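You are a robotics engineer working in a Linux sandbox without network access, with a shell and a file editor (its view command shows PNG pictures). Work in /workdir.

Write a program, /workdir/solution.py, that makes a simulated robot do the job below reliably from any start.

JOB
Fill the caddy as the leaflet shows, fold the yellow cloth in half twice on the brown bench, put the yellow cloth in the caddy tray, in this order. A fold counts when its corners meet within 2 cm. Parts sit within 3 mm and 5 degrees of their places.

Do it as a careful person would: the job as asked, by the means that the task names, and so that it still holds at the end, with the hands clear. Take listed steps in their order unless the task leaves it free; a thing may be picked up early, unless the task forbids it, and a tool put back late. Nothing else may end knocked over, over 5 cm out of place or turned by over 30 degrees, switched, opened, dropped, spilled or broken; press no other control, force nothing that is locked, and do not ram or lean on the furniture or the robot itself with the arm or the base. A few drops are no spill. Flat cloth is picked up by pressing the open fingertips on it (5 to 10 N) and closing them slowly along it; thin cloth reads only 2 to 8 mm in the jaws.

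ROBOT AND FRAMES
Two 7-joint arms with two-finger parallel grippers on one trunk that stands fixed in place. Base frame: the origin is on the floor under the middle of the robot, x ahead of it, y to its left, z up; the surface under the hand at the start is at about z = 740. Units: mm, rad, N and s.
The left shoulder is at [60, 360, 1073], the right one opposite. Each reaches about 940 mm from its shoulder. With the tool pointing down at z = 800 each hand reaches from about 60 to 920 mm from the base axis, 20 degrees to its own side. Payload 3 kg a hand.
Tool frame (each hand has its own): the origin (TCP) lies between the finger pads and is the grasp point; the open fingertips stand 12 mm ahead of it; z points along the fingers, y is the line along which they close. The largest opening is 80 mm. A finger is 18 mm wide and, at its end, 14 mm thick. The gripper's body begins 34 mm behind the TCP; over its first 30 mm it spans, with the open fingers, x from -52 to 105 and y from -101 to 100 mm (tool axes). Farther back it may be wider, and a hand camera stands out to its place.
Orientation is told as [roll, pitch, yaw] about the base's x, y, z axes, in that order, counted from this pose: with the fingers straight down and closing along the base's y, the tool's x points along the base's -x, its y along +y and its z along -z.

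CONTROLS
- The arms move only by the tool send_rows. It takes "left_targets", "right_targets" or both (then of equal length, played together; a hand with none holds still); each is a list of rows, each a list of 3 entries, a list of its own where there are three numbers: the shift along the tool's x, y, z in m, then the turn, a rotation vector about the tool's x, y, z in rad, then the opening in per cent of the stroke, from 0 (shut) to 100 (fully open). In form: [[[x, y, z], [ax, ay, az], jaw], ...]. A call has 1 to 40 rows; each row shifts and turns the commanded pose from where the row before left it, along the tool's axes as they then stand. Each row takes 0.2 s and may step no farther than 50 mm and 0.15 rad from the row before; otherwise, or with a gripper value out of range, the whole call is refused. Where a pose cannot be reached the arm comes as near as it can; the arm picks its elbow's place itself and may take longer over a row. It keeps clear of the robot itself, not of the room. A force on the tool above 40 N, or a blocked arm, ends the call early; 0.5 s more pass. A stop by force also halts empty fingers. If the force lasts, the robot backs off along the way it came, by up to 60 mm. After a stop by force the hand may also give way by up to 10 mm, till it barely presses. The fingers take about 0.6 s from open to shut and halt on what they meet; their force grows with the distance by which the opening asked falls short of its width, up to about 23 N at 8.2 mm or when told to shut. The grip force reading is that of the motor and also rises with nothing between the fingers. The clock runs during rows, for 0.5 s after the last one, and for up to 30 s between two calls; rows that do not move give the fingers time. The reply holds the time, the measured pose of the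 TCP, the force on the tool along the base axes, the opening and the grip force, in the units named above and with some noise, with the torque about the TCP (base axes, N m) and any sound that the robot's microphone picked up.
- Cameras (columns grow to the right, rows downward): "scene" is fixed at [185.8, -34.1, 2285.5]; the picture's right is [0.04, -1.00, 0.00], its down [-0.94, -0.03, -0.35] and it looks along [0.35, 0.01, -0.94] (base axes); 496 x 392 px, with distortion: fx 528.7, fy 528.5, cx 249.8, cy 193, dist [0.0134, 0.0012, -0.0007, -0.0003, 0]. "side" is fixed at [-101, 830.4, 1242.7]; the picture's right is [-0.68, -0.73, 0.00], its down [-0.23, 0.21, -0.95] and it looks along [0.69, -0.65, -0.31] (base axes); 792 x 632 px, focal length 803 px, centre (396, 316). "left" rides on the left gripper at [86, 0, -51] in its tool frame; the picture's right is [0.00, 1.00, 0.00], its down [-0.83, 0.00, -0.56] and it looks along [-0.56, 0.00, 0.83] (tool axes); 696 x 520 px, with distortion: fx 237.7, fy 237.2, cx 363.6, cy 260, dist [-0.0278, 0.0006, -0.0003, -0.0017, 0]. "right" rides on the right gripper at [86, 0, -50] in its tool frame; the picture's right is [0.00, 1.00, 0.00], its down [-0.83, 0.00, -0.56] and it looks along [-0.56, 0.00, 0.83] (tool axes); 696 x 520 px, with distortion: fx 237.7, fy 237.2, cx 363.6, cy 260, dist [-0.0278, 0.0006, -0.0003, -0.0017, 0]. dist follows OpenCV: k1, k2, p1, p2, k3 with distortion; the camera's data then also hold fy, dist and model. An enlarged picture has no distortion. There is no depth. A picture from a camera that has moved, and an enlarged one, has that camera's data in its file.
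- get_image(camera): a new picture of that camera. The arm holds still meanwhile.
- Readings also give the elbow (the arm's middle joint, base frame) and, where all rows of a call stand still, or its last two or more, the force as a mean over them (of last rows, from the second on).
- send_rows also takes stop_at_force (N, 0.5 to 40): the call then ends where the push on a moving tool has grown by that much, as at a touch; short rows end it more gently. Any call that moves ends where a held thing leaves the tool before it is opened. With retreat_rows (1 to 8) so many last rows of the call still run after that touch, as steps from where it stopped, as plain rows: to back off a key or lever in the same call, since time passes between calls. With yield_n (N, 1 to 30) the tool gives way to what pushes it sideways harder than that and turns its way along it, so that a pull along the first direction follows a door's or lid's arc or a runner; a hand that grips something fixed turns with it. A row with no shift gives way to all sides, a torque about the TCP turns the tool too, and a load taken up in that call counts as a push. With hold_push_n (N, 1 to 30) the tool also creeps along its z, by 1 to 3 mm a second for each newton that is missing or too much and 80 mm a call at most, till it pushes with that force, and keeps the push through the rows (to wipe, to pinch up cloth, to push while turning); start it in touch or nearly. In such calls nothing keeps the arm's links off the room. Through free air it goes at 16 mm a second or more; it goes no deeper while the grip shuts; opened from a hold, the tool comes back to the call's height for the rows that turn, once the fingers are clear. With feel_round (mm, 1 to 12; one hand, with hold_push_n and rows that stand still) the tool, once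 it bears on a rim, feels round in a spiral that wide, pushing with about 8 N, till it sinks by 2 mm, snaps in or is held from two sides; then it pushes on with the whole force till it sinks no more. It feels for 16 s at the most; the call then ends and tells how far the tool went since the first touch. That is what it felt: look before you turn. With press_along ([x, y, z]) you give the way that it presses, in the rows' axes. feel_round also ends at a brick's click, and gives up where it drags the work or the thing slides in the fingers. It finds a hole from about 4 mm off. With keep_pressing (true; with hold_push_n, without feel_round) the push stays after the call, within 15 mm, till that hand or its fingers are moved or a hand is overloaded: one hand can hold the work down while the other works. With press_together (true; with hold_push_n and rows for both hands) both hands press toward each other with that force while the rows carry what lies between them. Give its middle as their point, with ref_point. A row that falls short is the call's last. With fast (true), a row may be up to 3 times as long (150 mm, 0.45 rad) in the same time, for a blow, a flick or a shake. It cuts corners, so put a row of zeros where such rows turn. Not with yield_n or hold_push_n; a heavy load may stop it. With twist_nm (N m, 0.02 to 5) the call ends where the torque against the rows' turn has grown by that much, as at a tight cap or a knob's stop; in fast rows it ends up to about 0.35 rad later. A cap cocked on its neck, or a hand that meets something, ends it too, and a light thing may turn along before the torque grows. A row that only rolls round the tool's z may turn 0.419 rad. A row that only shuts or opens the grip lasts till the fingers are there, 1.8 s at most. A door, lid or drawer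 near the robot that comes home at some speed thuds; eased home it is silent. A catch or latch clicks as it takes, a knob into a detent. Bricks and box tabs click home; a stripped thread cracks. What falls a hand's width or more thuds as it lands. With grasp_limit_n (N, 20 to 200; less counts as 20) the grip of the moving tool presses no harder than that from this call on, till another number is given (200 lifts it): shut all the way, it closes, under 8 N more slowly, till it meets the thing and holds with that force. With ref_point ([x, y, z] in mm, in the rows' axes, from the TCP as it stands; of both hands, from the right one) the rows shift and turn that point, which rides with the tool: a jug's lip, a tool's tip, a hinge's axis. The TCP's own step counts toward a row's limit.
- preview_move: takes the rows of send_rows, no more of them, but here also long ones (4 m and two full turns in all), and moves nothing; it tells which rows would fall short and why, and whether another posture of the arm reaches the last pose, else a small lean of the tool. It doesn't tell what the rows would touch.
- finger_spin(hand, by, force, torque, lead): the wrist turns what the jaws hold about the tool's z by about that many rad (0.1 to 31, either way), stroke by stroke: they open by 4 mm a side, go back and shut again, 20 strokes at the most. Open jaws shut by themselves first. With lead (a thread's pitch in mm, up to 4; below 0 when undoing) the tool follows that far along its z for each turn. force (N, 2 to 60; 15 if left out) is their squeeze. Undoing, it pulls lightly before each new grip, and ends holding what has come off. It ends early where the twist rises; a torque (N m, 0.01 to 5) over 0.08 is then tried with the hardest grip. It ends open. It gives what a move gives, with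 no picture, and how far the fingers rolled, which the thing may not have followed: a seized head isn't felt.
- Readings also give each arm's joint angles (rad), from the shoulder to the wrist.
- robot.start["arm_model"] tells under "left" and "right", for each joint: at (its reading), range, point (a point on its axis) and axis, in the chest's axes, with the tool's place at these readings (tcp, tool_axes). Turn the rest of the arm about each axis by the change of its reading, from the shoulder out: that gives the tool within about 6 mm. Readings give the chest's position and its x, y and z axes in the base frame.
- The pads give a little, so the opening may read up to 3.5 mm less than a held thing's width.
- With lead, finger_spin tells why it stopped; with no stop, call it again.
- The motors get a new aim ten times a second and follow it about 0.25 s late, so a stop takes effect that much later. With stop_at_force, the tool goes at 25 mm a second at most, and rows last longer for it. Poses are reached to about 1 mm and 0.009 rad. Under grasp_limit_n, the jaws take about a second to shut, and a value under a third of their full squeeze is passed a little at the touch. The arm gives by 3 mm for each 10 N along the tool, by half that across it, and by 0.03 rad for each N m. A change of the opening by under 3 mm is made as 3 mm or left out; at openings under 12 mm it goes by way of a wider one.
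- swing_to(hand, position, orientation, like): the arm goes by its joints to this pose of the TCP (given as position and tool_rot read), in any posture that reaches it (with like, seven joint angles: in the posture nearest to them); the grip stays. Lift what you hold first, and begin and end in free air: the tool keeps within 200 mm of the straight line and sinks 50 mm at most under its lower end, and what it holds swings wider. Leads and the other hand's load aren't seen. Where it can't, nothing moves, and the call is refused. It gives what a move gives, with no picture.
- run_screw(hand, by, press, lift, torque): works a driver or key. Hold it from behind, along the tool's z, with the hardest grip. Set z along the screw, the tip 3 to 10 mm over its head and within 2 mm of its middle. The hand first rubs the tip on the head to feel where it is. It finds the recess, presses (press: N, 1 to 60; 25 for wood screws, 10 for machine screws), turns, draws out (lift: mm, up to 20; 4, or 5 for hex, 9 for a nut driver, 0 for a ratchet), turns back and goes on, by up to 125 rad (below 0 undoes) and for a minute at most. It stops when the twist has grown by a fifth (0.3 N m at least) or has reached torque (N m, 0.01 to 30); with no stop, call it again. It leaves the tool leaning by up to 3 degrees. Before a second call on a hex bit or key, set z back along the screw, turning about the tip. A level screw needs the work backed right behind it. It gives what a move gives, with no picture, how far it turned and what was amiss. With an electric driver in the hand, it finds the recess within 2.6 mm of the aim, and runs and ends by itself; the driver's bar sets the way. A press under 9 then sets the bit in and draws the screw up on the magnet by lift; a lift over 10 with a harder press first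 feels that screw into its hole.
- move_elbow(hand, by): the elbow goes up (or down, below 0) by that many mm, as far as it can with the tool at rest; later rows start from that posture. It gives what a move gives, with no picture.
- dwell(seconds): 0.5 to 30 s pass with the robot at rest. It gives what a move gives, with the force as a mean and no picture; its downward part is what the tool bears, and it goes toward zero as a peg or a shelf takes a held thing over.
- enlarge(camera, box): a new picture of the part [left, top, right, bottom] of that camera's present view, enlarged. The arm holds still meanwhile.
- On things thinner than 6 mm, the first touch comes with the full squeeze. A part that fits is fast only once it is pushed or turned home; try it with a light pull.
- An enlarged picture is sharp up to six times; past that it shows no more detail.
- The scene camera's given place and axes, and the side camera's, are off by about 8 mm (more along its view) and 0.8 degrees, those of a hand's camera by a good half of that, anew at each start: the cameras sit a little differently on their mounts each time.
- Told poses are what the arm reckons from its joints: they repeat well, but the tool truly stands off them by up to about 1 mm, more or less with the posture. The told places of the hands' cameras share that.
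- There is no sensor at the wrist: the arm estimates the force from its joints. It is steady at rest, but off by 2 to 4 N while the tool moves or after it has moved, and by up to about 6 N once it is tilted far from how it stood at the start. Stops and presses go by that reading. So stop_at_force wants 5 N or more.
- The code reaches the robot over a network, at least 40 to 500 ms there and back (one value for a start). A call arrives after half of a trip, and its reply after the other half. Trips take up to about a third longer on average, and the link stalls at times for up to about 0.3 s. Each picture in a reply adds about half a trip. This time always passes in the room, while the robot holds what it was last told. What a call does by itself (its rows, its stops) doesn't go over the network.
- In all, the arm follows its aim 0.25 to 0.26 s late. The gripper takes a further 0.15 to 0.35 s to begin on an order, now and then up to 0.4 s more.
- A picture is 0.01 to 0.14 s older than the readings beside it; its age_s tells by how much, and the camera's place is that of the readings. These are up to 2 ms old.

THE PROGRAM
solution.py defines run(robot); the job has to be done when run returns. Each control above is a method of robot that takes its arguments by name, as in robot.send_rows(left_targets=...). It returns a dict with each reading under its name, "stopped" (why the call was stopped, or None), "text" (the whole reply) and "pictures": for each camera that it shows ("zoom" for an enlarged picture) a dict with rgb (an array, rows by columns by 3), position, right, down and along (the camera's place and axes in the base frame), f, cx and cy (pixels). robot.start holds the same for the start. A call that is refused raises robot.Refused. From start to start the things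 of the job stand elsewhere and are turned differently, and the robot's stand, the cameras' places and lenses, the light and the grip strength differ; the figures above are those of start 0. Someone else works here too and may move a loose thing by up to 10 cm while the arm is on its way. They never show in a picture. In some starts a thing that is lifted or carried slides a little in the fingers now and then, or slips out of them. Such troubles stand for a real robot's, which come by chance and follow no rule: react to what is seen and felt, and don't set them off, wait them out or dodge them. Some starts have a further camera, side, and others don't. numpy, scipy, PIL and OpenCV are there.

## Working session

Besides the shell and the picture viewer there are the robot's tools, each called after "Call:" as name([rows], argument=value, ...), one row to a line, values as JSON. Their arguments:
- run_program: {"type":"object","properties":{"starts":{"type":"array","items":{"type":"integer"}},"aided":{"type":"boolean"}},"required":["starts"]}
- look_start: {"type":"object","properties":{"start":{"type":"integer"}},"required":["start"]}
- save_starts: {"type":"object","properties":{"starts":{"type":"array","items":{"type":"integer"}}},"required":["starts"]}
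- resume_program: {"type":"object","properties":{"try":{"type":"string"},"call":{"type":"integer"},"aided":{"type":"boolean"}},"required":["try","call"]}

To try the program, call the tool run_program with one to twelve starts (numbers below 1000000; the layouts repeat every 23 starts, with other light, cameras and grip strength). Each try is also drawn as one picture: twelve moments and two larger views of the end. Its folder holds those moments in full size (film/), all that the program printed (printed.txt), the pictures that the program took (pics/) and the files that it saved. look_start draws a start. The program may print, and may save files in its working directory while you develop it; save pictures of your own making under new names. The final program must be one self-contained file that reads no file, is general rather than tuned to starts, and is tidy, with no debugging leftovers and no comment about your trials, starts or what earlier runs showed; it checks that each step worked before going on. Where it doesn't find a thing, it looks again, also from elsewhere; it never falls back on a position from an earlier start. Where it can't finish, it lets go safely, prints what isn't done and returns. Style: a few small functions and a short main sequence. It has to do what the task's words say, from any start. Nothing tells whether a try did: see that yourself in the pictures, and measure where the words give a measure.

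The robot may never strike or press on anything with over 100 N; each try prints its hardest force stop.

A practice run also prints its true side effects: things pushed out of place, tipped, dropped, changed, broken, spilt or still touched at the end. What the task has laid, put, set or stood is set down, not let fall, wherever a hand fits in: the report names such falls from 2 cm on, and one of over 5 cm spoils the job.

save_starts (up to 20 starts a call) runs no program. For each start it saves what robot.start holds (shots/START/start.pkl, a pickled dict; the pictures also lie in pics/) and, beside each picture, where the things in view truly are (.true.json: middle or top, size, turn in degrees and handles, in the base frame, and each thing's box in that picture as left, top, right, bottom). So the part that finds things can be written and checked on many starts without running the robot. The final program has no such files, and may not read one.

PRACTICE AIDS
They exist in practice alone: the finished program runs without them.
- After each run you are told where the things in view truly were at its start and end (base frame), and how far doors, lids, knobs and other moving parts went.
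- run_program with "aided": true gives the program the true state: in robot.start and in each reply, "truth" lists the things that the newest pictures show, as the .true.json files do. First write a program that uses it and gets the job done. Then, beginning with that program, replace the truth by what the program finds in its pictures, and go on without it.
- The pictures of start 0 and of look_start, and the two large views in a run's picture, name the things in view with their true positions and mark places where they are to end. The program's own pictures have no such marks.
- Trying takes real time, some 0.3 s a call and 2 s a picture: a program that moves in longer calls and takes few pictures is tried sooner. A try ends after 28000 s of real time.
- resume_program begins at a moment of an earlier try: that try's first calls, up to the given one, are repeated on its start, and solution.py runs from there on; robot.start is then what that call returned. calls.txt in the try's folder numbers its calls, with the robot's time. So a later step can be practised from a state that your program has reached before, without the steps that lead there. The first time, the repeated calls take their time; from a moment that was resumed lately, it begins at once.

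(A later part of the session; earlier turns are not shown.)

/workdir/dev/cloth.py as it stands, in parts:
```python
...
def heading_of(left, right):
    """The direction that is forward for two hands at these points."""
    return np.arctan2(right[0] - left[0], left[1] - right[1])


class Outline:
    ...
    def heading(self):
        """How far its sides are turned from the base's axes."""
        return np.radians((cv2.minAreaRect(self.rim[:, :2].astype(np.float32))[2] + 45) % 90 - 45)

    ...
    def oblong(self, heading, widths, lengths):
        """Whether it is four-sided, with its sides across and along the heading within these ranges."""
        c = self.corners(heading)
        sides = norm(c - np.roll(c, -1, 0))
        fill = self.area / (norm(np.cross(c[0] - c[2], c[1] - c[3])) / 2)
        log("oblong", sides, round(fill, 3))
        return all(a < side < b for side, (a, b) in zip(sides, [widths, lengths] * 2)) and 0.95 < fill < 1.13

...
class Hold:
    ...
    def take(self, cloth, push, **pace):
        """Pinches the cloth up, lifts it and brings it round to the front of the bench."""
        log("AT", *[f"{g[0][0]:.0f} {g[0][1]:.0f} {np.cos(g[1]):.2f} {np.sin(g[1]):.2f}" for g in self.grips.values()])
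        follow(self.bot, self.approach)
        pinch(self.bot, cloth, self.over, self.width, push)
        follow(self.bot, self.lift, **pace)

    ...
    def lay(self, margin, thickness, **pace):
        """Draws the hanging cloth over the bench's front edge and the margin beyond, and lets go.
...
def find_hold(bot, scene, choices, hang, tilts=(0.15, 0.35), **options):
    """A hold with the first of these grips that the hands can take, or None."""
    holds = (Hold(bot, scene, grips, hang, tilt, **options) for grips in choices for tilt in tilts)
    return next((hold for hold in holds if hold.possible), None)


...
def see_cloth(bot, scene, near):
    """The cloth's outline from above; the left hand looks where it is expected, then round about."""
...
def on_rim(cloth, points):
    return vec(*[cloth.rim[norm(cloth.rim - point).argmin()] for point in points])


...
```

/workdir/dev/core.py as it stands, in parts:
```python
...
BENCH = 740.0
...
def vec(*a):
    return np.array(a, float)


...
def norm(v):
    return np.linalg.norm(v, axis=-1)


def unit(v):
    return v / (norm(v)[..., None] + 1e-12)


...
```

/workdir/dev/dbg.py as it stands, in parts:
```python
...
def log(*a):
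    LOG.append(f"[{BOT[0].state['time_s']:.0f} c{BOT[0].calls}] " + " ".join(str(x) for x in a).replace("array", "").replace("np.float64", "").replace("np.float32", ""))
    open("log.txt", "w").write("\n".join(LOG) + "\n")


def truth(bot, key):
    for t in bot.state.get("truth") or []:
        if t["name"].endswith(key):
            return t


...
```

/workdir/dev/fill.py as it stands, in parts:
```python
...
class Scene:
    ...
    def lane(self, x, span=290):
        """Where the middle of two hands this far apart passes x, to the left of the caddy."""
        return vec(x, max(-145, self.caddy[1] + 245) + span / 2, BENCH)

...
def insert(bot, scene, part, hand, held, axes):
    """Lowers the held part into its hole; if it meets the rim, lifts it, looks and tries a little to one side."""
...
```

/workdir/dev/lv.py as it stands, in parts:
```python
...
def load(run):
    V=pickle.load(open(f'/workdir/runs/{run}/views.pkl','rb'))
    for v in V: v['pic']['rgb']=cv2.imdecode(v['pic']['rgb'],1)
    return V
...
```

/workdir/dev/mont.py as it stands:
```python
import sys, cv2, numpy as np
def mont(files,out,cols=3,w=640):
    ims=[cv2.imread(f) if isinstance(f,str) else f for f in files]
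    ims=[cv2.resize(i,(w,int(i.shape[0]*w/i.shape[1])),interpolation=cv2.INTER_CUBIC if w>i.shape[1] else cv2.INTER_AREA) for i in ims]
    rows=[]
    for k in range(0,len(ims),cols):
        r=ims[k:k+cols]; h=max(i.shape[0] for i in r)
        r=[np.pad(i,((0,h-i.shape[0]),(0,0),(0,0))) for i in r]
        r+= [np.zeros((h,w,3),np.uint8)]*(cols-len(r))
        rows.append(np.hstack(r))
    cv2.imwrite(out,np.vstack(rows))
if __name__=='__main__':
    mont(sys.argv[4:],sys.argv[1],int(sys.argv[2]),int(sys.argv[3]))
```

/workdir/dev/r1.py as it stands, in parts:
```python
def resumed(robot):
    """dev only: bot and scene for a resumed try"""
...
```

```bash
cd /workdir; cat dev/items.py; cat dev/fill.py
```

```text
# ---------------------------------------------------------------- the parts and the caddy

# Mean and spread of each colour, as View.tint gives it.
COLOURS = {
    "amber": ((0.26, -0.35, -0.80), (0.13, 0.19, 0.33)), "cream": ((-0.09, 0.04, 0.15), (0.05, 0.06, 0.28)),
    "black": ((-0.13, 0.16, -0.90), (0.08, 0.09, 0.50)), "bristle": ((-0.07, -0.03, 0.20), (0.04, 0.06, 0.25)),
    "metal": ((-0.16, 0.16, 0.05), (0.06, 0.08, 0.32)), "red": ((0.75, -0.05, -0.65), (0.25, 0.12, 0.35)),
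    "orange": ((0.33, -0.52, -0.30), (0.14, 0.24, 0.38)), "green": ((-0.38, 0.03, -0.45), (0.13, 0.09, 0.45)),
    "blue": ((-0.47, 0.60, -0.35), (0.17, 0.20, 0.45)), "white": ((-0.16, 0.15, 0.38), (0.06, 0.07, 0.22)),
}
BLOCK = BENCH + 28
SEAT = BENCH + 8


def likeness(view, colour):
    """A map of how much each pixel looks like the colour."""
    if colour not in view.maps:
        mean, spread = COLOURS[colour]
        view.maps[colour] = (np.exp(-(((view.tint - mean) / spread) ** 2).sum(2) / 3) * view.open).astype(np.float32)
    return view.maps[colour]


def round_the_axis(z, r, ways):
    """Points (or directions) with the given heights and radii, each in all the level ways."""
    return (z[:, None, None] * UP + r[:, None, None] * ways).reshape(-1, 3)


def across_rings(points, eye):
    """The outward way across the pictures of circles round the z axis."""
    way = unit(np.cross(np.cross(UP, points), points - eye))
    return way * np.sign((way[:, :2] * points[:, :2]).sum(1))[:, None]


class Part:
    """A solid of revolution. outline lists (height, radius, colour of the piece that ends there) from the foot up."""

    brighter = False

    def __init__(self, name, hole, hold, outline):
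        self.name, self.hole, self.bore, self.hold = name, vec(*hole[:2], 0), hole[2], hold
        self.corners = vec((0, 0), *[o[:2] for o in outline])
        colours = np.array([o[2] for o in outline])
        steps = np.diff(self.corners, axis=0)
        self.faces = unit(steps[:, ::-1] * [-1, 1])
        self.banded = colours[1:] != colours[:-1]
        counts = np.ceil(norm(steps) / 8).astype(int) * (norm(steps) > 2)
        piece = np.repeat(np.arange(len(steps)), counts)
        share = np.concatenate([(np.arange(n) + 0.5) / max(n, 1) for n in counts])
        self.z, self.r = (self.corners[piece] + share[:, None] * steps[piece]).T
        self.nz, self.nr = self.faces[piece].T
        self.points, self.normals = round_the_axis(self.z, self.r, circle(14)), round_the_axis(self.nz, self.nr, circle(14))
        self.areas = np.repeat(self.r * norm(steps)[piece] / counts[piece], 14)
        self.colours = np.repeat(colours[piece], 14)
        self.height, self.radius = self.corners.max(0)
        self.width = 2 * self.r[np.abs(self.z - hold) < 11].max()
        self.opening = min(80, self.width + 24)

    def scores(self, view, foot, shifts, axes=LEVEL):
        """How well the picture's colours agree with the part at each shift from foot."""
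        points, normals = foot + self.points @ axes.T, self.normals @ axes.T
        facing = (normals * unit(view.eye - points)).sum(1)
        weight = self.areas * facing * (facing > 0.3) * (points[:, 2] > BLOCK * (foot[2] == SEAT))
        total, shares = np.zeros(len(shifts)), 1e-9
        for colour in set(self.colours[weight > 0]):
            alike, mine = likeness(view, colour), self.colours == colour
            inside, rim = mine & (weight > 0), mine & (np.abs(facing) < 0.25) & (self.areas > 12)
            share = np.sqrt(weight[inside].sum())
            total += sample(alike, view.pixels(shifts[:, None] + points[inside])) @ weight[inside] / share
            if rim.any():
                total -= share * sample(alike, view.pixels(shifts[:, None] + points[rim] + 4 * normals[rim])).mean(1)
            shares += share
        return total / shares

    def contour(self, eye):
        """Points on the flanks, rims and colour borders that show from eye, and the ways across them (own axes)."""
        cos = (self.r - self.nz * (eye[2] - self.z) / (self.nr + 1e-9)) / (norm(eye[:2]) + 1e-9)
        on = np.abs(cos) < 0.9
        angle = np.arctan2(eye[1], eye[0]) + np.arccos(cos[on])[:, None] * [-1, 1]
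        ways = np.stack([np.cos(angle), np.sin(angle), 0 * angle], -1)
        rims = round_the_axis(*self.corners[1:-1].T, circle(32))
        below, above = ((round_the_axis(*f.T, circle(32)) * unit(eye - rims)).sum(1) for f in (self.faces[:-1], self.faces[1:]))
        bend = self.faces[1:, 0] * self.faces[:-1, 1] - self.faces[1:, 1] * self.faces[:-1, 0]
        rims = rims[(below * above < 0) & np.repeat(bend > 0.4, 32) | (np.minimum(below, above) > 0.3) & np.repeat(self.banded, 32)]
        return (np.vstack([round_the_axis(self.z[on], self.r[on], ways), rims]),
                np.vstack([round_the_axis(self.nz[on], self.nr[on], ways), across_rings(rims, eye)]))

    def box(self, foot, axes=LEVEL, margin=8):
        return foot + np.vstack([(self.radius + margin) * circle(8) + z * UP for z in (-margin, self.height + margin)]) @ axes.T


class Hole:
    """The rim of a part's hole; it is looked for and measured like a part."""

    brighter = True

    def __init__(self, radius):
        self.radius = radius

    def scores(self, view, centre, shifts):
        inner, outer = (view.pixels(centre + shifts[:, None] + (self.radius + d) * circle(20)) for d in (-2.2, 2.2))
        step = (sample(view.tint[..., 2], outer) - sample(view.tint[..., 2], inner)) * view.shows(outer) * view.shows(inner)
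        return np.clip(step / 0.3, -1, 1).mean(1) - 0.3

    def contour(self, eye):
        return self.radius * circle(48), across_rings(self.radius * circle(48), eye)


# In the leaflet's order: the hole's place from the caddy's middle with its radius, the height to grip at, the outline.
PARTS = [
    Part("oil bottle", (-78, 40, 20.45), 96, [
        (0, 19.7, "amber"), (23.2, 20.4, "amber"), (60.3, 20.4, "cream"), (65.4, 19.8, "amber"), (83.5, 10, "amber"),
        (83.6, 12.1, "black"), (100, 11.8, "black"), (100, 0, "black")]),
    Part("wax brush", (-76, -40, 10.45), 96, [
        (0, 9.8, "red"), (31, 9.9, "red"), (58.5, 7.9, "red"), (74.5, 9.8, "red"), (74.6, 10.4, "metal"), (92.3, 10.4, "metal"),
        (108, 11.5, "bristle"), (118.3, 9.2, "bristle"), (121, 0, "bristle")]),
    Part("touch-up pen", (-76.2, -103, 8.4), 92, [
        (0, 7.9, "orange"), (28.9, 8.3, "orange"), (70.4, 8.4, "cream"), (78.7, 8.6, "orange"), (111.6, 8.5, "orange"),
        (111.6, 0, "orange")]),
    Part("wax tin", (-135.8, 85, 27.45), 36, [
        (0, 26.3, "metal"), (3.7, 27.2, "metal"), (31.6, 27, "green"), (42.6, 27.5, "metal"), (43, 24.1, "metal"), (43, 0, "green")]),
    Part("filler stick", (-138.9, -5, 14.5), 60, [
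        (0, 13.9, "blue"), (21.1, 14.4, "blue"), (46.3, 14.6, "cream"), (77.3, 14.5, "blue"), (77.3, 0, "blue")]),
    Part("graphite puffer", (-139.1, -84.8, 12.5), 66, [
        (0, 11.8, "black"), (23.1, 12.3, "black"), (55.3, 12.5, "metal"), (62.3, 11.7, "black"), (68.3, 7.2, "black"),
        (76.5, 7.1, "white"), (79, 3.8, "white"), (96, 2, "white"), (96, 0, "white")]),
]
HOLE = {part: Hole(part.bore) for part in PARTS}
SEEN = 0.25


def fit(residuals, start):
    return least_squares(residuals, start, loss="soft_l1", f_scale=0.2).x


def search(thing, view, place, span, step=2.0):
    """The best place for a standing part or a hole within span of place, and its score."""
    shifts = square(span, step)
    scores = thing.scores(view, place, shifts)
    return place + shifts[scores.argmax()], scores.max()


def sight(thing, view, place, reach, axes=LEVEL):
    """The thing's own edge points that the view shows, and the planes in which it shows them."""
    points, across = thing.contour((view.eye - place) @ axes)
    found, planes = view.edges(place + points @ axes.T, across @ axes.T, reach, thing.brighter)
    return points[found], planes


def refine(thing, view, place):
    """Fits a standing part or a hole to the edges near its place."""
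    for reach in (2.5, 1.2, 0.7):
        points, planes = sight(thing, view, place, reach)
        place = place + at(fit(lambda d: np.r_[view.miss(place + at(d, 0) + points, planes), 0.1 * d], np.zeros(2)), 0)
    return place


def fit_pose(part, view, foot, axes, spread):
    """Fits a part's foot and axes to its edges. spread: how far they may shift (mm) and turn (rad) along their axes."""
    def pose(x):
        turned = axes @ turn(at(x[3:] * spread[3:], 0))
        return foot + axes @ (x[:3] * spread[:3]) + part.hold * (axes - turned)[:, 2], turned

    def residuals(x):
        place, turned = pose(x)
        return np.r_[view.miss(place + points @ turned.T, planes), 0.25 * x]

    x = np.zeros(5)
    for reach in (3, 2, 1.2, 0.7):
        points, planes = sight(part, view, pose(x)[0], reach, pose(x)[1])
        x = fit(residuals, x)
    return pose(x)


def fit_caddy(views, free, middle, axes):
    """Fits the caddy's middle and axes to the rims of its free holes."""
    def residuals(x):
        turned = turn(x[3] / 100 * UP) @ axes
        misses = [view.miss(middle + x[:3] + turned @ p.hole + points, planes) for view, p, points, planes in rims]
        return np.concatenate(misses + [x * [0.05, 0.05, 0.5, 0.5]])

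    x = np.zeros(4)
    for reach in (2.5, 1.2, 0.6):
        rims = [(view, p, *sight(HOLE[p], view, middle + x[:3] + turn(x[3] / 100 * UP) @ axes @ p.hole, reach)) for view in views for p in free]
        x = fit(residuals, x)
    return middle + x[:3], turn(x[3] / 100 * UP) @ axes


def scan_for(part, views):
    """Searches the whole bench for a standing part; returns its foot and the score."""
    best = None, -1.0
    for view in views:
        for tile in grid(np.arange(580, 1000, 100), np.arange(-800, 900, 100)) + BENCH * UP:
            if norm((tile - view.eye)[:2]) < 560 and view.shows(view.pixels(tile + square(50, 50))).any():
                best = max(best, search(part, view, tile, 50, 5 if part.radius < 15 else 8.3), key=lambda b: b[1])
    return best


def scan_for_caddy(views, free):
    """Searches for the pattern of the free holes; returns the caddy's middle, its axes and the score."""
    xs, ys = np.arange(400, 1100, 2.0), np.arange(-1000, 500, 2.0)
    best = None, None, -1.0
    for view in views:
        px = view.pixels(grid(xs, ys).reshape(len(xs), -1, 3) + BLOCK * UP)
        light, shown = sample(view.tint[..., 2], px), view.shows(px)
        rims = {}
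        for part in free:
            rims[part] = 0
            for c in circle(16)[:, :2]:
                inner, outer = (np.rint(-c * (part.bore + d) / 2).astype(int) for d in (-3.5, 3.5))
                step = (np.roll(light, outer, (0, 1)) - np.roll(light, inner, (0, 1))) * np.roll(shown, outer, (0, 1))
                rims[part] = rims[part] + np.clip(step / 0.3, -1, 1) * np.roll(shown, inner, (0, 1)) / 16
        for yaw in np.radians(np.arange(-40, 41, 2)):
            axes = turn(yaw * UP)
            total = sum(np.roll(rims[p], np.rint(-axes @ p.hole / 2).astype(int)[:2], (0, 1)) for p in free) / len(free)
            i, j = np.unravel_index(total.argmax(), total.shape)
            best = max(best, (vec(xs[i], ys[j], BLOCK), axes, total[i, j] - 0.3 - 0.02 * abs(yaw)), key=lambda b: b[2])
    return best


def calibrate(views, places):
    """Solves for both hand cameras' mounts and for the places of the things that their views show."""
    sightings = []
    for view in views:
        for thing, place in places.items():
            if norm(place - view.eye) < 480:
                found, score = search(thing, view, place, 22)
                if score > SEEN:
                    sightings.append((view, thing, *sight(thing, view, refine(thing, view, found), 0.7)))
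    things, spread = list(places), vec(4, 4, 4, 0.007, 0.007, 0.007)

    def unpack(x):
        return ({h: x[6 * k:6 * k + 6] * spread for k, h in enumerate(HANDS)},
                {t: places[t] + at(x[12 + 2 * k:], 0) for k, t in enumerate(things)})

    def residuals(x):
        mounts, where = unpack(x)
        for view in views:
            view.remount(mounts[view.hand])
        misses = [view.miss(where[thing] + points, planes) for view, thing, points, planes in sightings]
        return np.concatenate(misses + [x[:12], x[12:] / 20])

    mounts, where = unpack(fit(residuals, np.zeros(12 + 2 * len(things))))
    for view in views:
        view.remount(mounts[view.hand])
    return mounts, where


# ---------------------------------------------------------------- what is where

class Scene:
    """The last seen places: the parts' feet, the caddy, and points on the cloth and the leaflet."""

    def __init__(self):
        self.feet, self.seated = {}, []
        self.caddy, self.caddy_axes = None, LEVEL
        self.heap = self.leaflet = np.zeros((0, 3))

    @property
    def cloth(self):
        return np.median(self.heap, axis=0) if len(self.heap) else self.lane(700)

    def lane(self, x, span=290):
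        """Where the middle of two hands this far apart passes x, to the left of the caddy."""
        return vec(x, max(-145, self.caddy[1] + 245) + span / 2, BENCH)

    def hole(self, part):
        return self.caddy + self.caddy_axes @ part.hole

    def caddy_points(self):
        top = grid(np.linspace(-170, 170, 18), np.linspace(-125, 125, 14))
        return self.caddy + (top + 17 * UP * (top[:, :1] > -55)) @ self.caddy_axes.T

    def obstacles(self, without=None):
        """Balls (x, y, z, radius) that fill the standing parts and the clutter."""
        balls = [np.column_stack([foot + p.z[:, None] * UP, p.r]) for p, foot in self.feet.items() if p is not without]
        return np.vstack(balls + [as_balls(self.heap, -6), as_balls(self.leaflet, -6)])

    def fixtures(self):
        """Balls that fill all but the cloth."""
        parts = [np.column_stack([foot + p.z[:, None] * UP, p.r]) for p, foot in self.feet.items()]
        return np.vstack(parts + [as_balls(self.caddy_points(), 0), as_balls(self.leaflet, 0)])


def as_balls(points, radius):
    return np.column_stack([points, np.full(len(points), radius)])


def yellow(view):
    red, blue = view.tint[..., 0], view.tint[..., 1]
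    return ((blue + 0.5 * red < -0.14) & (-0.22 < red) & (red < 0.03 - 0.12 * blue)).astype(np.float32)


def find_clutter(views):
    """Points on the heaped cloth and on the leaning leaflet."""
    ground = grid(np.arange(530, 1100, 12), np.arange(-900, 900, 12)) + BENCH * UP
    heap, leaflet = [np.zeros((0, 3))], [np.zeros((0, 3))]
    for view in views:
        cloth = cv2.erode(yellow(view), np.ones((3, 3)))
        near = ground[norm((ground - view.eye)[:, :2]) < 420]
        heap += [near[sample(cloth, view.pixels(near + 25 * UP)) > 0.5] + h * UP for h in (20, 50)]
        white = cv2.erode((likeness(view, "white") > 0.3).astype(np.float32), np.ones((5, 5)))
        sheet = ground[(sample(white, view.pixels(ground)) > 0.5) & (ground[:, 0] > 880) & (np.abs(ground[:, 1] - view.eye[1]) < 350)]
< truncated lines 305-320 >
...  bot.both({h: [poses[h], poses[h]] for h in HANDS})
    return [bot.look(h) for h in HANDS]


def survey(bot, scene):
    """Finds the parts that are still loose, the caddy, and the clutter; looks from more places if need be."""
    loose = [p for p in PARTS if p not in scene.seated]
    views, found, caddy = [], {p: (None, -1.0) for p in loose}, (None, None, -1.0)
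    for x, left, right, z in ((670, 380, -400, 1100), (600, 130, -200, 1130), (680, 560, -560, 1020), (720, 230, -170, 1000)):
        new = look_with_both(bot, {"left": (vec(x, left, z), aim(), 80), "right": (vec(x, right, z), aim(), 80)})
        views += new
        found = {p: max(found[p], scan_for(p, new), key=lambda f: f[1]) for p in loose}
        if loose:
            caddy = max(caddy, scan_for_caddy(new, loose), key=lambda c: c[2])
        if len(views) > 2 and caddy[2] > SEEN and all(score > SEEN + 0.1 for _, score in found.values()):
            break
    log("survey", len(views), {p.name: (f[0].round(), round(f[1], 2)) for p, f in found.items()}, caddy[0], caddy[2])
    if caddy[2] < SEEN:
        raise Trouble("the caddy was not found")
    scene.caddy, scene.caddy_axes = caddy[:2]
    scene.feet = {p: at(scene.hole(p), SEAT) for p in scene.seated}
    scene.feet.update({p: foot for p, (foot, score) in found.items() if score > SEEN})
    scene.heap, scene.leaflet = find_clutter(views)
    return views


def align_caddy(scene, holes):
    """Fits the caddy's pose to measured holes {part: centre}."""
    seen, model = vec(*holes.values()), vec(*[p.hole for p in holes])
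    if len(holes) > 1:
        a, b = model - model.mean(0), seen - seen.mean(0)
        scene.caddy_axes = turn(np.arctan2(np.cross(a, b)[:, 2].sum(), (a * b).sum()) * UP)
    scene.caddy = seen.mean(0) - scene.caddy_axes @ model.mean(0)


def calibrate_cameras(bot, scene, views):
    """Views the parts and the holes from several sides and corrects the hand cameras' told places."""
    targets = {"left": np.median(list(scene.feet.values()), axis=0), "right": np.mean([scene.hole(p) for p in PARTS], 0)}
    for turned, height, back in ((1.0, 0, 30), (0.0, -30, 0), (-1.1, 0, 30)):
        views = views + look_with_both(bot, {
            h: viewpoint(h, targets[h], turned * SIDE[h], height + (975 if h == "left" else 930), back - 40 * (h == "right")) for h in HANDS})
    bot.mount, where = calibrate(views, {**scene.feet, **{HOLE[p]: scene.hole(p) for p in PARTS}})
    scene.feet = {p: where[p] for p in scene.feet}
    align_caddy(scene, {p: where[HOLE[p]] for p in PARTS})
    log("mount", bot.mount, scene.caddy, scene.caddy_axes[1, 0], {p.name: f.round(1) for p, f in scene.feet.items()})


# ---------------------------------------------------------------- choosing grips

# Boxes round the gripper's body, its camera and the wrist, in tool axes with y mirrored.
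HULL = vec(((-52, 0, -110), (40, 103, -34)), ((40, 0, -110), (105, 26, -38)), ((100, 0, -115), (130, 26, -66)), ((-56, 0, -270), (56, 56, -100)))
TILTS = np.radians([0, 8, 15, 22, 28, 33, 37, 41, -12, -24, -34, -42])


def clearance(position, axes, boxes, balls):
    q = (balls[:, :3] - position) @ axes
    q[:, 1] = np.abs(q[:, 1])
    return (norm(np.maximum(np.maximum(boxes[:, :1] - q, q - boxes[:, 1:]), 0)) - balls[:, 3]).min(initial=100)


def best_yaw(hand, scene, part, foot, tilt, opening):
    """The yaw with the most room for holding the part at this foot and tilt, and its merit (about mm of room)."""
    position = foot + part.hold * UP
    balls, caddy = scene.obstacles(part), as_balls(scene.caddy_points(), 0)
    balls, caddy = (b[norm(b[:, :3] - position) < 260] for b in (balls, caddy))
    y = opening / 2
    fingers = vec(((-10, 0, -14), (10, y + 15, 12)), ((-12, 0, -34), (12, y + 40, -10)))
    best = 0.0, -100.0
    for off in np.radians(np.arange(-90, 191, 10)):
        yaw = bearing(hand, position) - SIDE[hand] * off
        axes = aim(yaw, tilt)
        reach = spare_reach(hand, position, axes)
        if reach < 0 or abs(yaw + 0.9 * SIDE[hand]) > 3.0:
            continue
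        camera = position + axes @ vec(105, 0, -38)
        room = min(clearance(position, axes, np.vstack([HULL, fingers]), balls), clearance(position, axes, HULL, caddy),
                   camera[2] - BENCH + 4 if camera[0] > 480 else 100, 30)
        merit = min(room, 9 + 0.25 * room) - 2.5 * abs(off) - 0.3 * max(0, 20 - reach) - 8 * abs(tilt) * abs(np.sin(off))
        best = max(best, (yaw, merit), key=lambda b: b[1])
    return best


def plan_carry(hand, scene, part, goal):
    """(merit, hand, tilt, yaw at the part, yaw at the goal) for carrying the part upright to the goal."""
    plans = [(-100.0, hand, 0, 0, 0)]
    for tilt in TILTS:
        there, merit = best_yaw(hand, scene, part, goal, tilt, part.width + 12)
        if merit > plans[0][0]:
            here, merit_here = best_yaw(hand, scene, part, scene.feet[part], tilt, part.opening)
            plans.append((min(merit, merit_here) + 0.1 * max(merit, merit_here) - 7 * abs(tilt - 0.15), hand, tilt, here, there))
    return max(plans, key=lambda p: p[0])


def relay_spots(scene, part):
    """Free places on the bench that both hands reach, the best first."""
    spots = grid(np.arange(575, 760, 20), np.arange(-240, 260, 20)) + BENCH * UP
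    things = np.vstack([scene.obstacles(part)[:, :3], scene.caddy_points()])
    room = norm((spots[:, None] - things)[..., :2]).min(1) - part.radius
    far = np.maximum(*[norm((spots - shoulder(h))[:, :2]) for h in HANDS])
    merit = np.minimum(room, 90) - 0.6 * np.maximum(far - 740, 0) - 0.02 * far - 1000 * (room < 25)
    return spots[np.argsort(-merit)[:13:4]]


def plan_step(scene, part):
    """The next carry for a part: into its hole, or to where the other hand can take it on."""
    seat = at(scene.hole(part), SEAT)
    direct = max((plan_carry(h, scene, part, seat) for h in HANDS), key=lambda p: p[0])
    if direct[0] > 5:
        return direct, seat
    relay = max(((plan_carry(h, scene, part, spot), spot) for spot in relay_spots(scene, part) for h in HANDS), key=lambda p: p[0][0])
    plan, goal = (direct, seat) if direct[0] > 0 and (direct[0] > relay[0][0] - 3 or norm(relay[1] - scene.feet[part]) < 90) else relay
    if plan[0] < -15:
        raise Trouble(f"the {part.name} cannot be reached")
    return plan, goal


# ---------------------------------------------------------------- filling the caddy

CARRY = BENCH + 148


def other(hand):
    return HANDS[hand == "left"]


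def go(bot, hand, *path):
    """Moves one hand along a path while the other one stays out of the way."""
    paths = {hand: path}
    if norm(bot.pos(other(hand)) - parked(other(hand))[0]) > 20:
        paths[other(hand)] = [parked(other(hand))]
    stopped = bot.both(paths)
    if stopped or norm(bot.pos(hand) - path[-1][0]) > 8:
        raise Trouble(f"the {hand} hand did not get there: {stopped}")


def refresh(scene, view):
    """Follows the loose parts that this view shows in a new place."""
    for part, foot in list(scene.feet.items()):
        if part not in scene.seated and view.shows(view.pixels(part.box(foot, margin=0))).mean() > 0.6:
            found, score = search(part, view, foot, 9, 3)
            if score < SEEN:
                found, score = search(part, view, foot, 120, 5)
                if score > SEEN + 0.1:
                    log("MOVED", part.name, foot, found, score)
                    scene.feet[part] = search(part, view, found, 6)[0]


def spot(bot, scene, part, hand, closely):
    """Measures a standing part from where the hand is; None if it is no longer at its place."""
    view, foot = bot.look(hand), scene.feet[part]
    refresh(scene, view)
    found, score = search(part, view, foot, 12)
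    log("spot", part.name, found, round(score, 2))
    if score < SEEN - 0.1 * closely or scene.feet[part] is not foot:
        if scene.feet[part] is foot:
            del scene.feet[part]
        return None
    scene.feet[part] = refine(part, view, found)
    return scene.feet[part]


def rise(bot, hand, z=BENCH + 190):
    if bot.pos(hand)[2] < z - 5:
        bot.move(hand, (at(bot.pos(hand), z), None, None))


def pick(bot, scene, part, hand, axes):
    """Grips a standing part, looking at it on the way down. Returns whether it is in the fingers."""
    planned = scene.feet[part]
    high = BENCH + 170 - 60 * min(axes[2, 0], 0)
    go(bot, hand, (at(bot.pos(hand), max(bot.pos(hand)[2], high)), None, None), *[(at(planned, high), axes, part.opening)] * 2)
    for z in (BENCH + part.hold + 28, BENCH + part.hold, None):
        foot = spot(bot, scene, part, hand, z is None)
        if foot is None or norm(foot - planned) > 14:
            return False
        if z is None:
            break
        go(bot, hand, (at(foot, bot.pos(hand)[2]), axes, None), (at(foot, z + 5), axes, None), (at(foot, z), axes, None))
    bot.settle(hand, foot + part.hold * UP, axes, 1.5)
    bot.grip(hand, 0)
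    log("gripped", bot.gap(hand), bot.pos(hand) - foot, bot.force(hand), tr(bot, part))
    return abs(bot.gap(hand) - part.width + 1) < 4


def in_tool(bot, hand, foot, axes):
    return bot.rot(hand).T @ (foot - bot.pos(hand)), bot.rot(hand).T @ axes


def in_base(bot, hand, held):
    return bot.pos(hand) + bot.rot(hand) @ held[0], bot.rot(hand) @ held[1]


def tool_pose(held, foot, axes):
    """The tool's pose that stands the held part upright at foot, with about the given axes."""
    axes = turn(np.cross(axes @ held[1][:, 2], UP)) @ axes
    return foot - axes @ held[0], axes, None


def follow_slide(bot, hand, part, held, view, also):
    """Measures how the part now sits in the fingers, in an enlarged view that includes the points also."""
    foot, axes = in_base(bot, hand, held)
    slides = -np.arange(-6, 36, 1.5)[:, None] * axes[:, 2]
    best = None, None, -1.0
    for pitch in np.radians([0, -3, 3, -7, 7, -12, 12]):
        turned = axes @ turn([0, pitch, 0])
        place = foot + part.hold * (axes - turned)[:, 2]
        scores = part.scores(view, place, slides, turned) - 0.5 * abs(pitch)
        best = max(best, (place + slides[scores.argmax()], turned, scores.max()), key=lambda b: b[2])
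    close = bot.look(hand, np.vstack([part.box(*best[:2], 4), also]))
    new = fit_pose(part, close, *best[:2], vec(2, 0.6, 4, 0.006, 0.02))
    log("slide", round(best[2], 2), axes.T @ (best[0] - foot), "->", axes.T @ (new[0] - foot), np.degrees(axes.T @ new[1][:, 2])[:2], new[0], tr(bot, part))
    return in_tool(bot, hand, *new), close


def find_hole(scene, part, view):
    """Updates the caddy's place from a view above the part's hole."""
    free, shifts = [p for p in PARTS if p not in scene.seated], square(12, 1.5)
    scores = sum(np.maximum(HOLE[p].scores(view, scene.hole(p), shifts), 0) for p in free)
    if scores.max() < 0.1 * len(free) + 0.05:
        scene.caddy = None
        raise Trouble("the caddy is no longer at its place")
    return free, scene.caddy + shifts[scores.argmax()]


def lower(bot, hand, held, foot, axes, above):
    """Lowers the held part toward foot till it touches; returns how far above foot it stopped."""
    near = tool_pose(held, at(foot, above), axes)
    bot.move(hand, near, step=14)
    bot.settle(hand, *near[:2], 0.3)
    log("near", bot.pos(hand) - near[0])
    bot.move(hand, tool_pose(held, foot - 3 * UP, axes), step=5, stop_at_force=6)
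    return in_base(bot, hand, held)[0][2] - foot[2]


def insert(bot, scene, part, hand, held, axes):
    """Lowers the held part into its hole; if it meets the rim, lifts it, looks and tries a little to one side."""
    for nudge in ((0, 0), (0, 0), (1.3, 0), (-1.3, 0), (0, 1.2), (0, -1.2), (2.6, 0), (-2.6, 0)):
        go(bot, hand, *[tool_pose(held, scene.hole(part) + (42 + k) * UP, axes) for k in (2, 0)])
        view = bot.look(hand)
        free, middle = find_hole(scene, part, view)
        held, close = follow_slide(bot, hand, part, held, view, scene.hole(part) + (part.bore + 6) * circle(8))
        middle, scene.caddy_axes = fit_caddy([view, close], free, middle, scene.caddy_axes)
        log("caddy", middle, middle - scene.caddy)
        scene.caddy = at(middle, BLOCK)
        seat = at(scene.hole(part), SEAT) + turn(yaw_of(hand, axes) * UP) @ at(nudge, 0)
        short = lower(bot, hand, held, seat, axes, BLOCK + 12)
        log("INSERT", part.name, nudge, round(short, 1), bot.force(hand), tr(bot, part))
        if short < 5:
            return at(scene.hole(part), SEAT)
        rise(bot, hand, bot.pos(hand)[2] + 25)
    raise Trouble(f"the {part.name} does not go into its hole")


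def stand(bot, part, hand, held, foot, axes):
    """Stands the held part on the bench."""
    for _ in range(3):
        go(bot, hand, *[tool_pose(held, foot + (42 + k) * UP, axes) for k in (2, 0)])
        held, _ = follow_slide(bot, hand, part, held, bot.look(hand), bot.pos(hand))
        short = lower(bot, hand, held, foot, axes, BENCH + 14)
        log("stand", round(short, 1), tr(bot, part))
        if short < 5:
            break
    return foot


def carry(bot, scene, part, plan, goal):
    """Takes a part to the goal: its hole, or a place on the bench."""
    _, hand, tilt, here, there = plan
    log("PLAN", part.name, np.round(plan[0], 1), hand, np.degrees(plan[2:]).round(), goal)
    if pick(bot, scene, part, hand, aim(here, tilt)):
        foot, upright = scene.feet.pop(part), turn(here * UP)
        view = bot.look(hand, part.box(foot))
        new = fit_pose(part, view, foot, upright, vec(3, 3, 0.7, 0.012, 0.008))
        log("A", upright.T @ (new[0] - foot), np.degrees(upright.T @ new[1][:, 2])[:2], new[0], tr(bot, part))
        held, axes = in_tool(bot, hand, *new), aim(there, tilt)
        go(bot, hand, (at(bot.pos(hand), CARRY + part.hold), None, None), tool_pose(held, at(goal, CARRY), axes))
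        if goal[2] == SEAT:
            scene.feet[part] = insert(bot, scene, part, hand, held, axes)
            scene.seated.append(part)
        else:
            scene.feet[part] = stand(bot, part, hand, held, goal, axes)
    bot.grip(hand, max(bot.jaw[hand], part.width + 12))
    rise(bot, hand)
    log("left", tr(bot, part))


def fill_caddy(bot, scene):
    calibrate_cameras(bot, scene, survey(bot, scene))
    for part in PARTS:
        for _ in range(6):
            if part not in scene.feet or scene.caddy is None:
                survey(bot, scene)
            if part in scene.feet:
                try:
                    carry(bot, scene, part, *plan_step(scene, part))
                except Trouble as trouble:
                    log("TROUBLE", trouble, bot.gap("left"), bot.gap("right"), tr(bot, part))
                    bot.call("dwell", seconds=2)
                    log("TROUBLE", tr(bot, part))
                    for hand in HANDS:
                        bot.grip(hand, 80)
                        rise(bot, hand)
                    survey(bot, scene)
            if part in scene.seated or part not in scene.feet:
                break
```

```bash
cd /workdir; for f in b.sh dbg.py quick.py r1.py c6.py c7.py c10.py c12.py e3.py last.py m0.py mk.py t6.py lv.py; do echo "### $f"; cat dev/$f; done
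```

```text
### b.sh
cd /workdir; f=""; for n in "$@"; do f="$f dev/$n.py"; done; cat $f > solution.py && python -c "import solution" && wc -l solution.py
### dbg.py


# ---- dev only
import pickle, traceback, time, re
LOG = []
VIEWS = []
BOT = [None]
np.set_printoptions(suppress=True, linewidth=200, precision=2)


def log(*a):
    LOG.append(f"[{BOT[0].state['time_s']:.0f} c{BOT[0].calls}] " + " ".join(str(x) for x in a).replace("array", "").replace("np.float64", "").replace("np.float32", ""))
    open("log.txt", "w").write("\n".join(LOG) + "\n")


def truth(bot, key):
    for t in bot.state.get("truth") or []:
        if t["name"].endswith(key):
            return t


def tr(bot, part):
    t = truth(bot, part.name.split()[-1])
    return t and f"TRUE {t['centre']} tilt {t['tilt']} z {t['foot_top_z']}"


def trc(bot):
    t = truth(bot, "cloth")
    return t and f"TRUE {[[int(x) for x in c] for c in t['own_corners']]} open {t['lies_open']} top {t['top_z']}"


_call, _look, _init = Bot.call, Bot.look, Bot.__init__


def call_(self, name, **args):
    r = _call(self, name, **args)
    self.calls += 1
    if r.get("stopped") and "as much as was asked" not in r["stopped"]:
        log("STOPPED", r["stopped"][:200])
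    return r


def look_(self, *a, **k):
    v = _look(self, *a, **k)
    pic = dict(v.picture)
    pic["rgb"] = cv2.imencode(".png", pic["rgb"])[1]
    VIEWS.append(dict(pic=pic, hand=v.hand, tool=v.tool, mount=self.mount.get(v.hand), mounts=dict(self.mount), truth=self.state.get("truth"), call=self.calls, t=self.state["time_s"]))
    return v


def init_(self, robot):
    self.calls = 0
    BOT[0] = self
    _init(self, robot)


Bot.call, Bot.look, Bot.__init__ = call_, look_, init_
_run = run


def run(robot):
    t0 = time.time()
    try:
        _run(robot)
    except Exception:
        log(traceback.format_exc())
        print(traceback.format_exc()[-60:])
    log("real", round(time.time() - t0))
    pickle.dump(VIEWS, open("views.pkl", "wb"))
### quick.py


# ---- dev only: throw the parts off the bench
def quick_clear(bot, scene):
    calibrate_cameras(bot, scene, survey(bot, scene))
    y0 = scene.lane(700)[1]
    for part, foot in sorted(scene.feet.items(), key=lambda f: -f[0].height):
        if foot[1] > y0 + 420:
            continue
        hand = "left"
        for tilt in (0.15, 0.3, 0.45, 0.6, 0.7):
            axes = aim(bearing(hand, foot), tilt)
            if spare_reach(hand, foot + part.hold * UP, axes) > 5:
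                break
        bot.both({"left": [(at(foot, 920), axes, 80)], "right": [parked("right")]}, step=140, spin=0.4, fast=True)
        bot.move(hand, (foot + part.hold * UP, axes, 80))
        bot.grip(hand, 0)
        bot.move(hand, (at(foot, 980), None, None), (vec(400, 560, 980), aim(), None), step=140, spin=0.4, fast=True)
        bot.grip(hand, 80)
    scene.feet = {p: at(scene.hole(p), SEAT) for p in PARTS}
    scene.seated = list(PARTS)


def corners(bot):
    return vec(*truth(bot, "cloth")["own_corners"])
### r1.py


def resumed(robot):
    """dev only: bot and scene for a resumed try"""
    bot, scene = Bot(robot), Scene()
    bot.mount = {h: vec(*m) for h, m in MOUNT.items()}
    scene.caddy = vec(730, CADDY_Y, BLOCK)
    scene.feet = {p: at(scene.hole(p), SEAT) for p in PARTS}
    scene.seated = list(PARTS)
    return bot, scene
### c6.py


STEPS = 13


def run(robot):
    bot = Bot(robot)
    scene = Scene()
    quick_clear(bot, scene)
    log("CLEARED", len(scene.leaflet), scene.leaflet.min(0, initial=9999), scene.cloth)
    cloth = fold_cloth(bot, scene)
    log("FOLDED", trc(bot))
    stow(bot, scene, cloth)
### c7.py


MOUNT = {'left': [-0.4671, 4.2579, -4.5575, -0.0025, 0.0033, -0.005], 'right': [2.49, -2.19, 1.07, -0.007, 0.002, 0.002]}
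CADDY_Y = -170


def run(robot):
    bot, scene = resumed(robot)
    cloth = see_cloth(bot, scene, scene.lane(600))
    second_fold(bot, scene, cloth)
    cloth = see_cloth(bot, scene, vec(640, 60, BENCH))
    cloth.oblong(0, (0,1), (0,1))
    log("FOLDED", trc(bot))
    stow(bot, scene, cloth)
### c10.py


MOUNT = {'left': [-0.4671, 4.2579, -4.5575, -0.0025, 0.0033, -0.005], 'right': [2.49, -2.19, 1.07, -0.007, 0.002, 0.002]}
CADDY_Y = -170


def run(robot):
    bot, scene = resumed(robot)
    stow(bot, scene, see_cloth(bot, scene, vec(640, 60, BENCH)))
### c12.py


def run(robot):
    bot, scene = resumed(robot)
    own = lambda: vec(*truth(bot, "cloth")["own_corners"])
    cloth = see_cloth(bot, scene, scene.lane(640))
    for k, (w, inset, force, along) in enumerate([(64, 55, 24, 0), (78, 55, 15, 0), (78, 55, 24, 0), (64, 38, 16, 0), (56, 38, 26, 0), (70, 38, 10, 0)]):
        c = own()
        heading = heading_of((c[2] + c[3]) / 2, (c[0] + c[1]) / 2)
        place = c.mean(0) + (152 - inset) * ahead(heading)
        over = lambda z, o=w: {"left": tool_at(at(place, BENCH + z), cloth_axes("left", heading - np.pi / 2, 0.0), o)}
        follow(bot, [over(130 if k == 0 else 30)] * 2, step=50, spin=0.15)
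        follow(bot, [over(14)] * 2, step=30)
        rows = lambda os: {"left": [[[0, 0, 0], [0, 0, 0], o / 0.8] for o in os]}
        bot.play(rows([w] * 5 + list(np.linspace(w, 0, int(w / 6.5)))), hold_push_n=force)
        bot.both(paths([over(z, 0) for z in (4, 6, 6, 6)]))
        d = own() - c
        log("TRIAL", w, inset, force, gaps(bot), d[:, 1], d[:, 0])
        bot.play(rows([0] * 3 + list(np.linspace(6, min(80, w + 2), int(w / 8))) + [min(80, w + 2)] * 2), hold_push_n=force)
        bot.both(paths([over(30)]))
        log("      undone", (own() - c)[:, 1], trc(bot))
    cloth = see_cloth(bot, scene, scene.lane(640))
### e3.py


def run(robot):
    bot, scene = Bot(robot), Scene()
    fill_caddy(bot, scene)
    bot.look("right")
### last.py
# print log of the newest run(s) and montage chosen views counted from the end
import sys,os,glob; sys.path.insert(0,'/workdir/dev')
from lv import *
r=sorted(glob.glob('/workdir/runs/*'))[-1]; name=os.path.basename(r)
print(name); os.system(f"grep -v '^    \\|^  File' {r}/log.txt | cut -c1-230; tail -2 {r}/calls.txt; date")
c=[v['call'] for v in load(name)]
if len(sys.argv)>1:
    k=[c[int(a)] for a in sys.argv[1:]]; n=min(3,len(k))
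    os.system(f"python /workdir/dev/lv.py {n} {min(630,1500//n)} {name}:{','.join(map(str,k))}")
### m0.py


MOUNT = {'left': [-0.4671, 4.2579, -4.5575, -0.0025, 0.0033, -0.005], 'right': [2.49, -2.19, 1.07, -0.007, 0.002, 0.002]}
CADDY_Y = -170
### mk.py
# mk.py run c : writes dev/m0.py (MOUNT, CADDY_Y) and prints the try's call number of my call c (a view)
import sys; sys.path.insert(0,'/workdir/dev')
from lv import load
run,c=sys.argv[1],int(sys.argv[2]); V=load(run); v=[x for x in V if x['call']==c][0]
m=V[-1].get('mounts') or {x['hand']:x['mount'] for x in V}
y=[t for x in V for t in (x['truth'] or []) if t['name'].endswith('bench')][0]['top'][1]-320
open('/workdir/dev/m0.py','w').write(f"\n\nMOUNT = { {h:[round(float(a),4) for a in m[h]] for h in m} }\nCADDY_Y = {y}\n")
print([l.strip() for l in open(f'/workdir/runs/{run}/calls.txt') if l[0].isdigit() and abs(float(l.split()[1])-v['t'])<0.15])
### t6.py
# montage of the SEEN views of runs, with the grips that followed
from t4 import *
import re
ims=[]; cols=int(sys.argv[2]) if len(sys.argv)>2 else 7
for r in sorted(glob.glob(f'/workdir/runs/{sys.argv[1]}')):
    name=os.path.basename(r); V={v['call']:v for v in load(name)}
    lines=open(r+'/log.txt').read().split('\n'); row=[]; last=None
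    seen=[i for i,l in enumerate(lines) if ' SEEN ' in l]
    for i,j in zip(seen,seen[1:]+[len(lines)]):
        c=int(re.search(r' c(\d+)\]',lines[i]).group(1)); v=V[c]; t=cloth_truth(v); part='\n'.join(lines[i:j])
        if 'pinched' not in part and j!=len(lines): continue
        view=mkview(v); o=Outline(view,vec(700,view.eye[1],0))
        g=re.findall(r'AT (.*)',part); pairs=[]
        if g:
            n=[float(x) for x in re.findall(r'-?\d+\.?\d*',g[-1])]
            pairs=[(vec(*n[k:k+2],0)-33*vec(*n[k+2:k+4],0),vec(*n[k:k+2],0)+33*vec(*n[k+2:k+4],0)) for k in range(0,len(n),4)]
        p=re.search(r'pinched \[(.*?)\]',part); s=re.search(r'stretched (\d+)',part)
        im=draw(view,t,f"{name[9:]} c{c} {o.area/SIZE**2:.2f}",pairs,o)
        cv2.putText(im,(p.group(1) if p else '')+(' s'+s.group(1) if s else '')+(' one' if 'shake' in part else '')+(' T!' if 'TROUBLE' in part else ''),(5,410),0,.85,(255,255,255),2)
        row.append(im)
    ims+=row+[0*row[0]]*(-len(row)%cols if len(sys.argv)>3 else 0)
mont(ims,'/workdir/dev/m.png',cols,1900//max(cols,7))
### lv.py
import pickle,sys,cv2,numpy as np
sys.path.insert(0,'/workdir/dev')
from mont import mont
def load(run):
    V=pickle.load(open(f'/workdir/runs/{run}/views.pkl','rb'))
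    for v in V: v['pic']['rgb']=cv2.imdecode(v['pic']['rgb'],1)
    return V
if __name__=='__main__':
    ims=[]
    for a in sys.argv[3:]:
        run,cs=a.split(':'); V={v['call']:v for v in load(run)}
        for c in (cs.split(',') if cs!='all' else V):
            im=V[int(c)]['pic']['rgb'][...,::-1].copy(); cv2.putText(im,f"{run.split('_')[1]} c{c}",(5,22),0,.8,(0,0,255),2); ims.append(im)
    mont(ims,'/workdir/dev/m.png',int(sys.argv[1]),int(sys.argv[2]))
```

```bash
cd /workdir; sed -n 55,75p dev/fill.py | head -5 >/dev/null; sed -n '/sheet = ground/,/def survey/p' dev/fill.py; grep -h "FOLD2\|FOLDED\|FOLD1" runs/025*/log.txt runs/028*/log.txt runs/029*/log.txt runs/030*/log.txt | cut -c1-200; python - <<'E'
import sys; sys.path.insert(0,'/workdir/dev')
from lv import *
V=load('028_start1')
for t in V[-1]['truth']:
    if 'cloth' in t['name'] or 'caddy' in t['name']: print(t)
E
ls runs/035_start1; cat runs/035_start1/printed.txt | head
```

```text
        sheet = ground[(sample(white, view.pixels(ground)) > 0.5) & (ground[:, 0] > 880) & (np.abs(ground[:, 1] - view.eye[1]) < 350)]
        if len(sheet) > 20:
            leaflet.append(sheet + 1.5 * (sheet[:, :1] - np.percentile(sheet[:, 0], 3)) * UP)
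    return np.vstack(heap), np.vstack(leaflet)


def viewpoint(hand, target, yaw, height, back=0.0):
    """A reachable pose from which the hand's camera has the target in the open part of its picture."""
    return *within_reach(hand, at(target, height) - back * turn(yaw * UP)[:, 0], aim(yaw)), 80


def parked(hand):
    return vec(470, 540 * SIDE[hand], 1060), aim(), 80


def look_with_both(bot, poses):
    bot.both({h: [poses[h], poses[h]] for h in HANDS})
    return [bot.look(h) for h in HANDS]


def survey(bot, scene):
[226 c18] FOLDED TRUE [[536, 33, 742], [543, 18, 741], [530, 33, 746], [528, 34, 744]] open 0.26 top 771.0
[315 c132] FOLDED TRUE [[558, 32, 741], [550, 37, 741], [547, 33, 742], [563, 7, 743]] open 0.25 top 768.0
[347 c130] FOLDED TRUE [[529, 1, 743], [533, -1, 745], [545, -6, 746], [543, -8, 741]] open 0.27 top 766.0
{'name': 'yellow cloth', 'centre': [786.0, -173.0, 755.0], 'corners': [[855.0, -251.0, 768.0], [863.0, -96.0, 759.0], [718.0, -87.0, 765.0], [698.0, -242.0, 749.0]], 'top_z': 782.0, 'own_corners': [[709.0, -233.0, 749.0], [740.0, -218.0, 749.0], [698.0, -242.0, 749.0], [697.0, -231.0, 749.0]], 'lies_open': 0.26}
{'name': 'caddy tray', 'top': [790.0, -170.0, 748.0], 'size': [232.0, 202.0], 'yaw': -90.0}
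{'name': 'plywood caddy', 'centre': [730.0, -170.0, 762.0], 'size': [250.0, 340.0, 45.0], 'yaw': -90.0, 'tilt': 0, 'foot_top_z': [740.0, 785.0]}
calls.txt
film
film.png
log.txt
pics
printed.txt
solution.py
views.pkl
```

```bash
cd /workdir; cp dev/cloth.py dev/cloth_035.py; cat > dev/c13.py <<'E'


import glob
VARIANTS = [(35, 62, 20, 165, 0.0), (28, 58, 20, 170, 0.0), (42, 70, 20, 160, 0.0), (35, 70, 14, 165, 0.0)]
BASE = 35


def rel(bot):
    c = vec(*truth(bot, "cloth")["own_corners"])
    return f"MISS {norm(c[:, None, :2] - c[:, :2]).max():.0f} rel {(c - c.mean(0))[:, :2].round().astype(int).tolist()} z {c[:, 2].astype(int).tolist()}"


def second_fold(bot, scene, cloth, inset, width, push, hang, twist):
    corners = cloth.corners(0)
    closed, opened = on_rim(cloth, (corners[2:].mean(0), corners[:2].mean(0)))
    grips = {"left": (closed + inset * unit(opened - closed), heading_of(closed, opened) + twist)}
    hold = find_hold(bot, scene, [grips], hang, (0.0, 0.2, 0.35), width=width, lane=max(scene.caddy[1] + 255, 10))
    hold.take(cloth, push, step=18, spin=0.1)
    return hold.lay(15, 20, step=14)


def run(robot):
    bot, scene = resumed(robot)
    n = max([int(p.split("/")[-1][:3]) for p in glob.glob("/workdir/runs/*")], default=-1)
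    variant = VARIANTS[(n - BASE - 1) % len(VARIANTS)]
    log("VARIANT", n, variant)
    cloth = see_cloth(bot, scene, scene.lane(600))
    second_fold(bot, scene, cloth, *variant)
    cloth = see_cloth(bot, scene, vec(640, 60, BENCH))
    cloth.oblong(cloth.heading(), (0, 1), (0, 1))
    log("FOLDED", round(np.degrees(cloth.heading())), rel(bot))
    print(n, variant, rel(bot))
E
sh dev/b.sh core items fill cloth r1 m0 c13 dbg
```

```text
1518 solution.py
```

Call:
resume_program(try="runs/017_start1", call=92, aided=true)

```text
start 1: the program ran to its end; ended at 226 s after 19 calls; force stops 0; side effects: ck oil on the floor; ck brush on the floor; ck pen on the floor; ck filler on the floor; ck graphite on the floor; picture: runs/036_start1/film.png
truly, at the start (base frame, mm): door oil bottle middle [587.0, 335.0, 790.0], turned 36.0 degrees; round wax brush middle [849.0, 415.0, 800.0], turned -83.0 degrees; touch-up pen middle [739.0, 313.0, 796.0], turned -101.0 degrees; small wax tin middle [785.0, 642.0, 761.0], turned 128.0 degrees; filler stick middle [945.0, 463.0, 779.0], turned -108.0 degrees; lock graphite puffer middle [665.0, 331.0, 788.0], turned -121.0 degrees; yellow cloth middle [746.0, 227.0, 760.0], its own corners [[691.0, 232.0, 741.0], [744.0, 120.0, 741.0], [753.0, 212.0, 796.0], [802.0, 356.0, 741.0]], 25% lying open; brown bench top [871.0, 150.0, 740.0], turned -90.0 degrees; caddy tray top [790.0, -170.0, 748.0], turned -90.0 degrees; plywood caddy middle [730.0, -170.0, 762.0], turned -90.0 degrees
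truly, at the end (base frame, mm): door oil bottle middle [292.0, 572.0, 20.0], turned 84.0 degrees; round wax brush middle [481.0, 565.0, 11.0], turned -88.0 degrees; small wax tin middle [785.0, 642.0, 761.0], turned 128.0 degrees; lock graphite puffer middle [-143.0, 1057.0, 12.0], turned -58.0 degrees; yellow cloth middle [639.0, 54.0, 744.0], its own corners [[546.0, 15.0, 742.0], [555.0, -2.0, 741.0], [546.0, -3.0, 741.0], [540.0, 17.0, 744.0]], 27% lying open; brown bench top [871.0, 150.0, 740.0], turned -90.0 degrees; caddy tray top [790.0, -170.0, 748.0], turned -90.0 degrees; plywood caddy middle [730.0, -170.0, 762.0], turned -90.0 degrees
36 (35, 62, 20, 165, 0.0) MISS 24 rel [[-1, 8], [8, -9], [-1, -10], [-7, 10]] z [742, 741, 741, 744]
```

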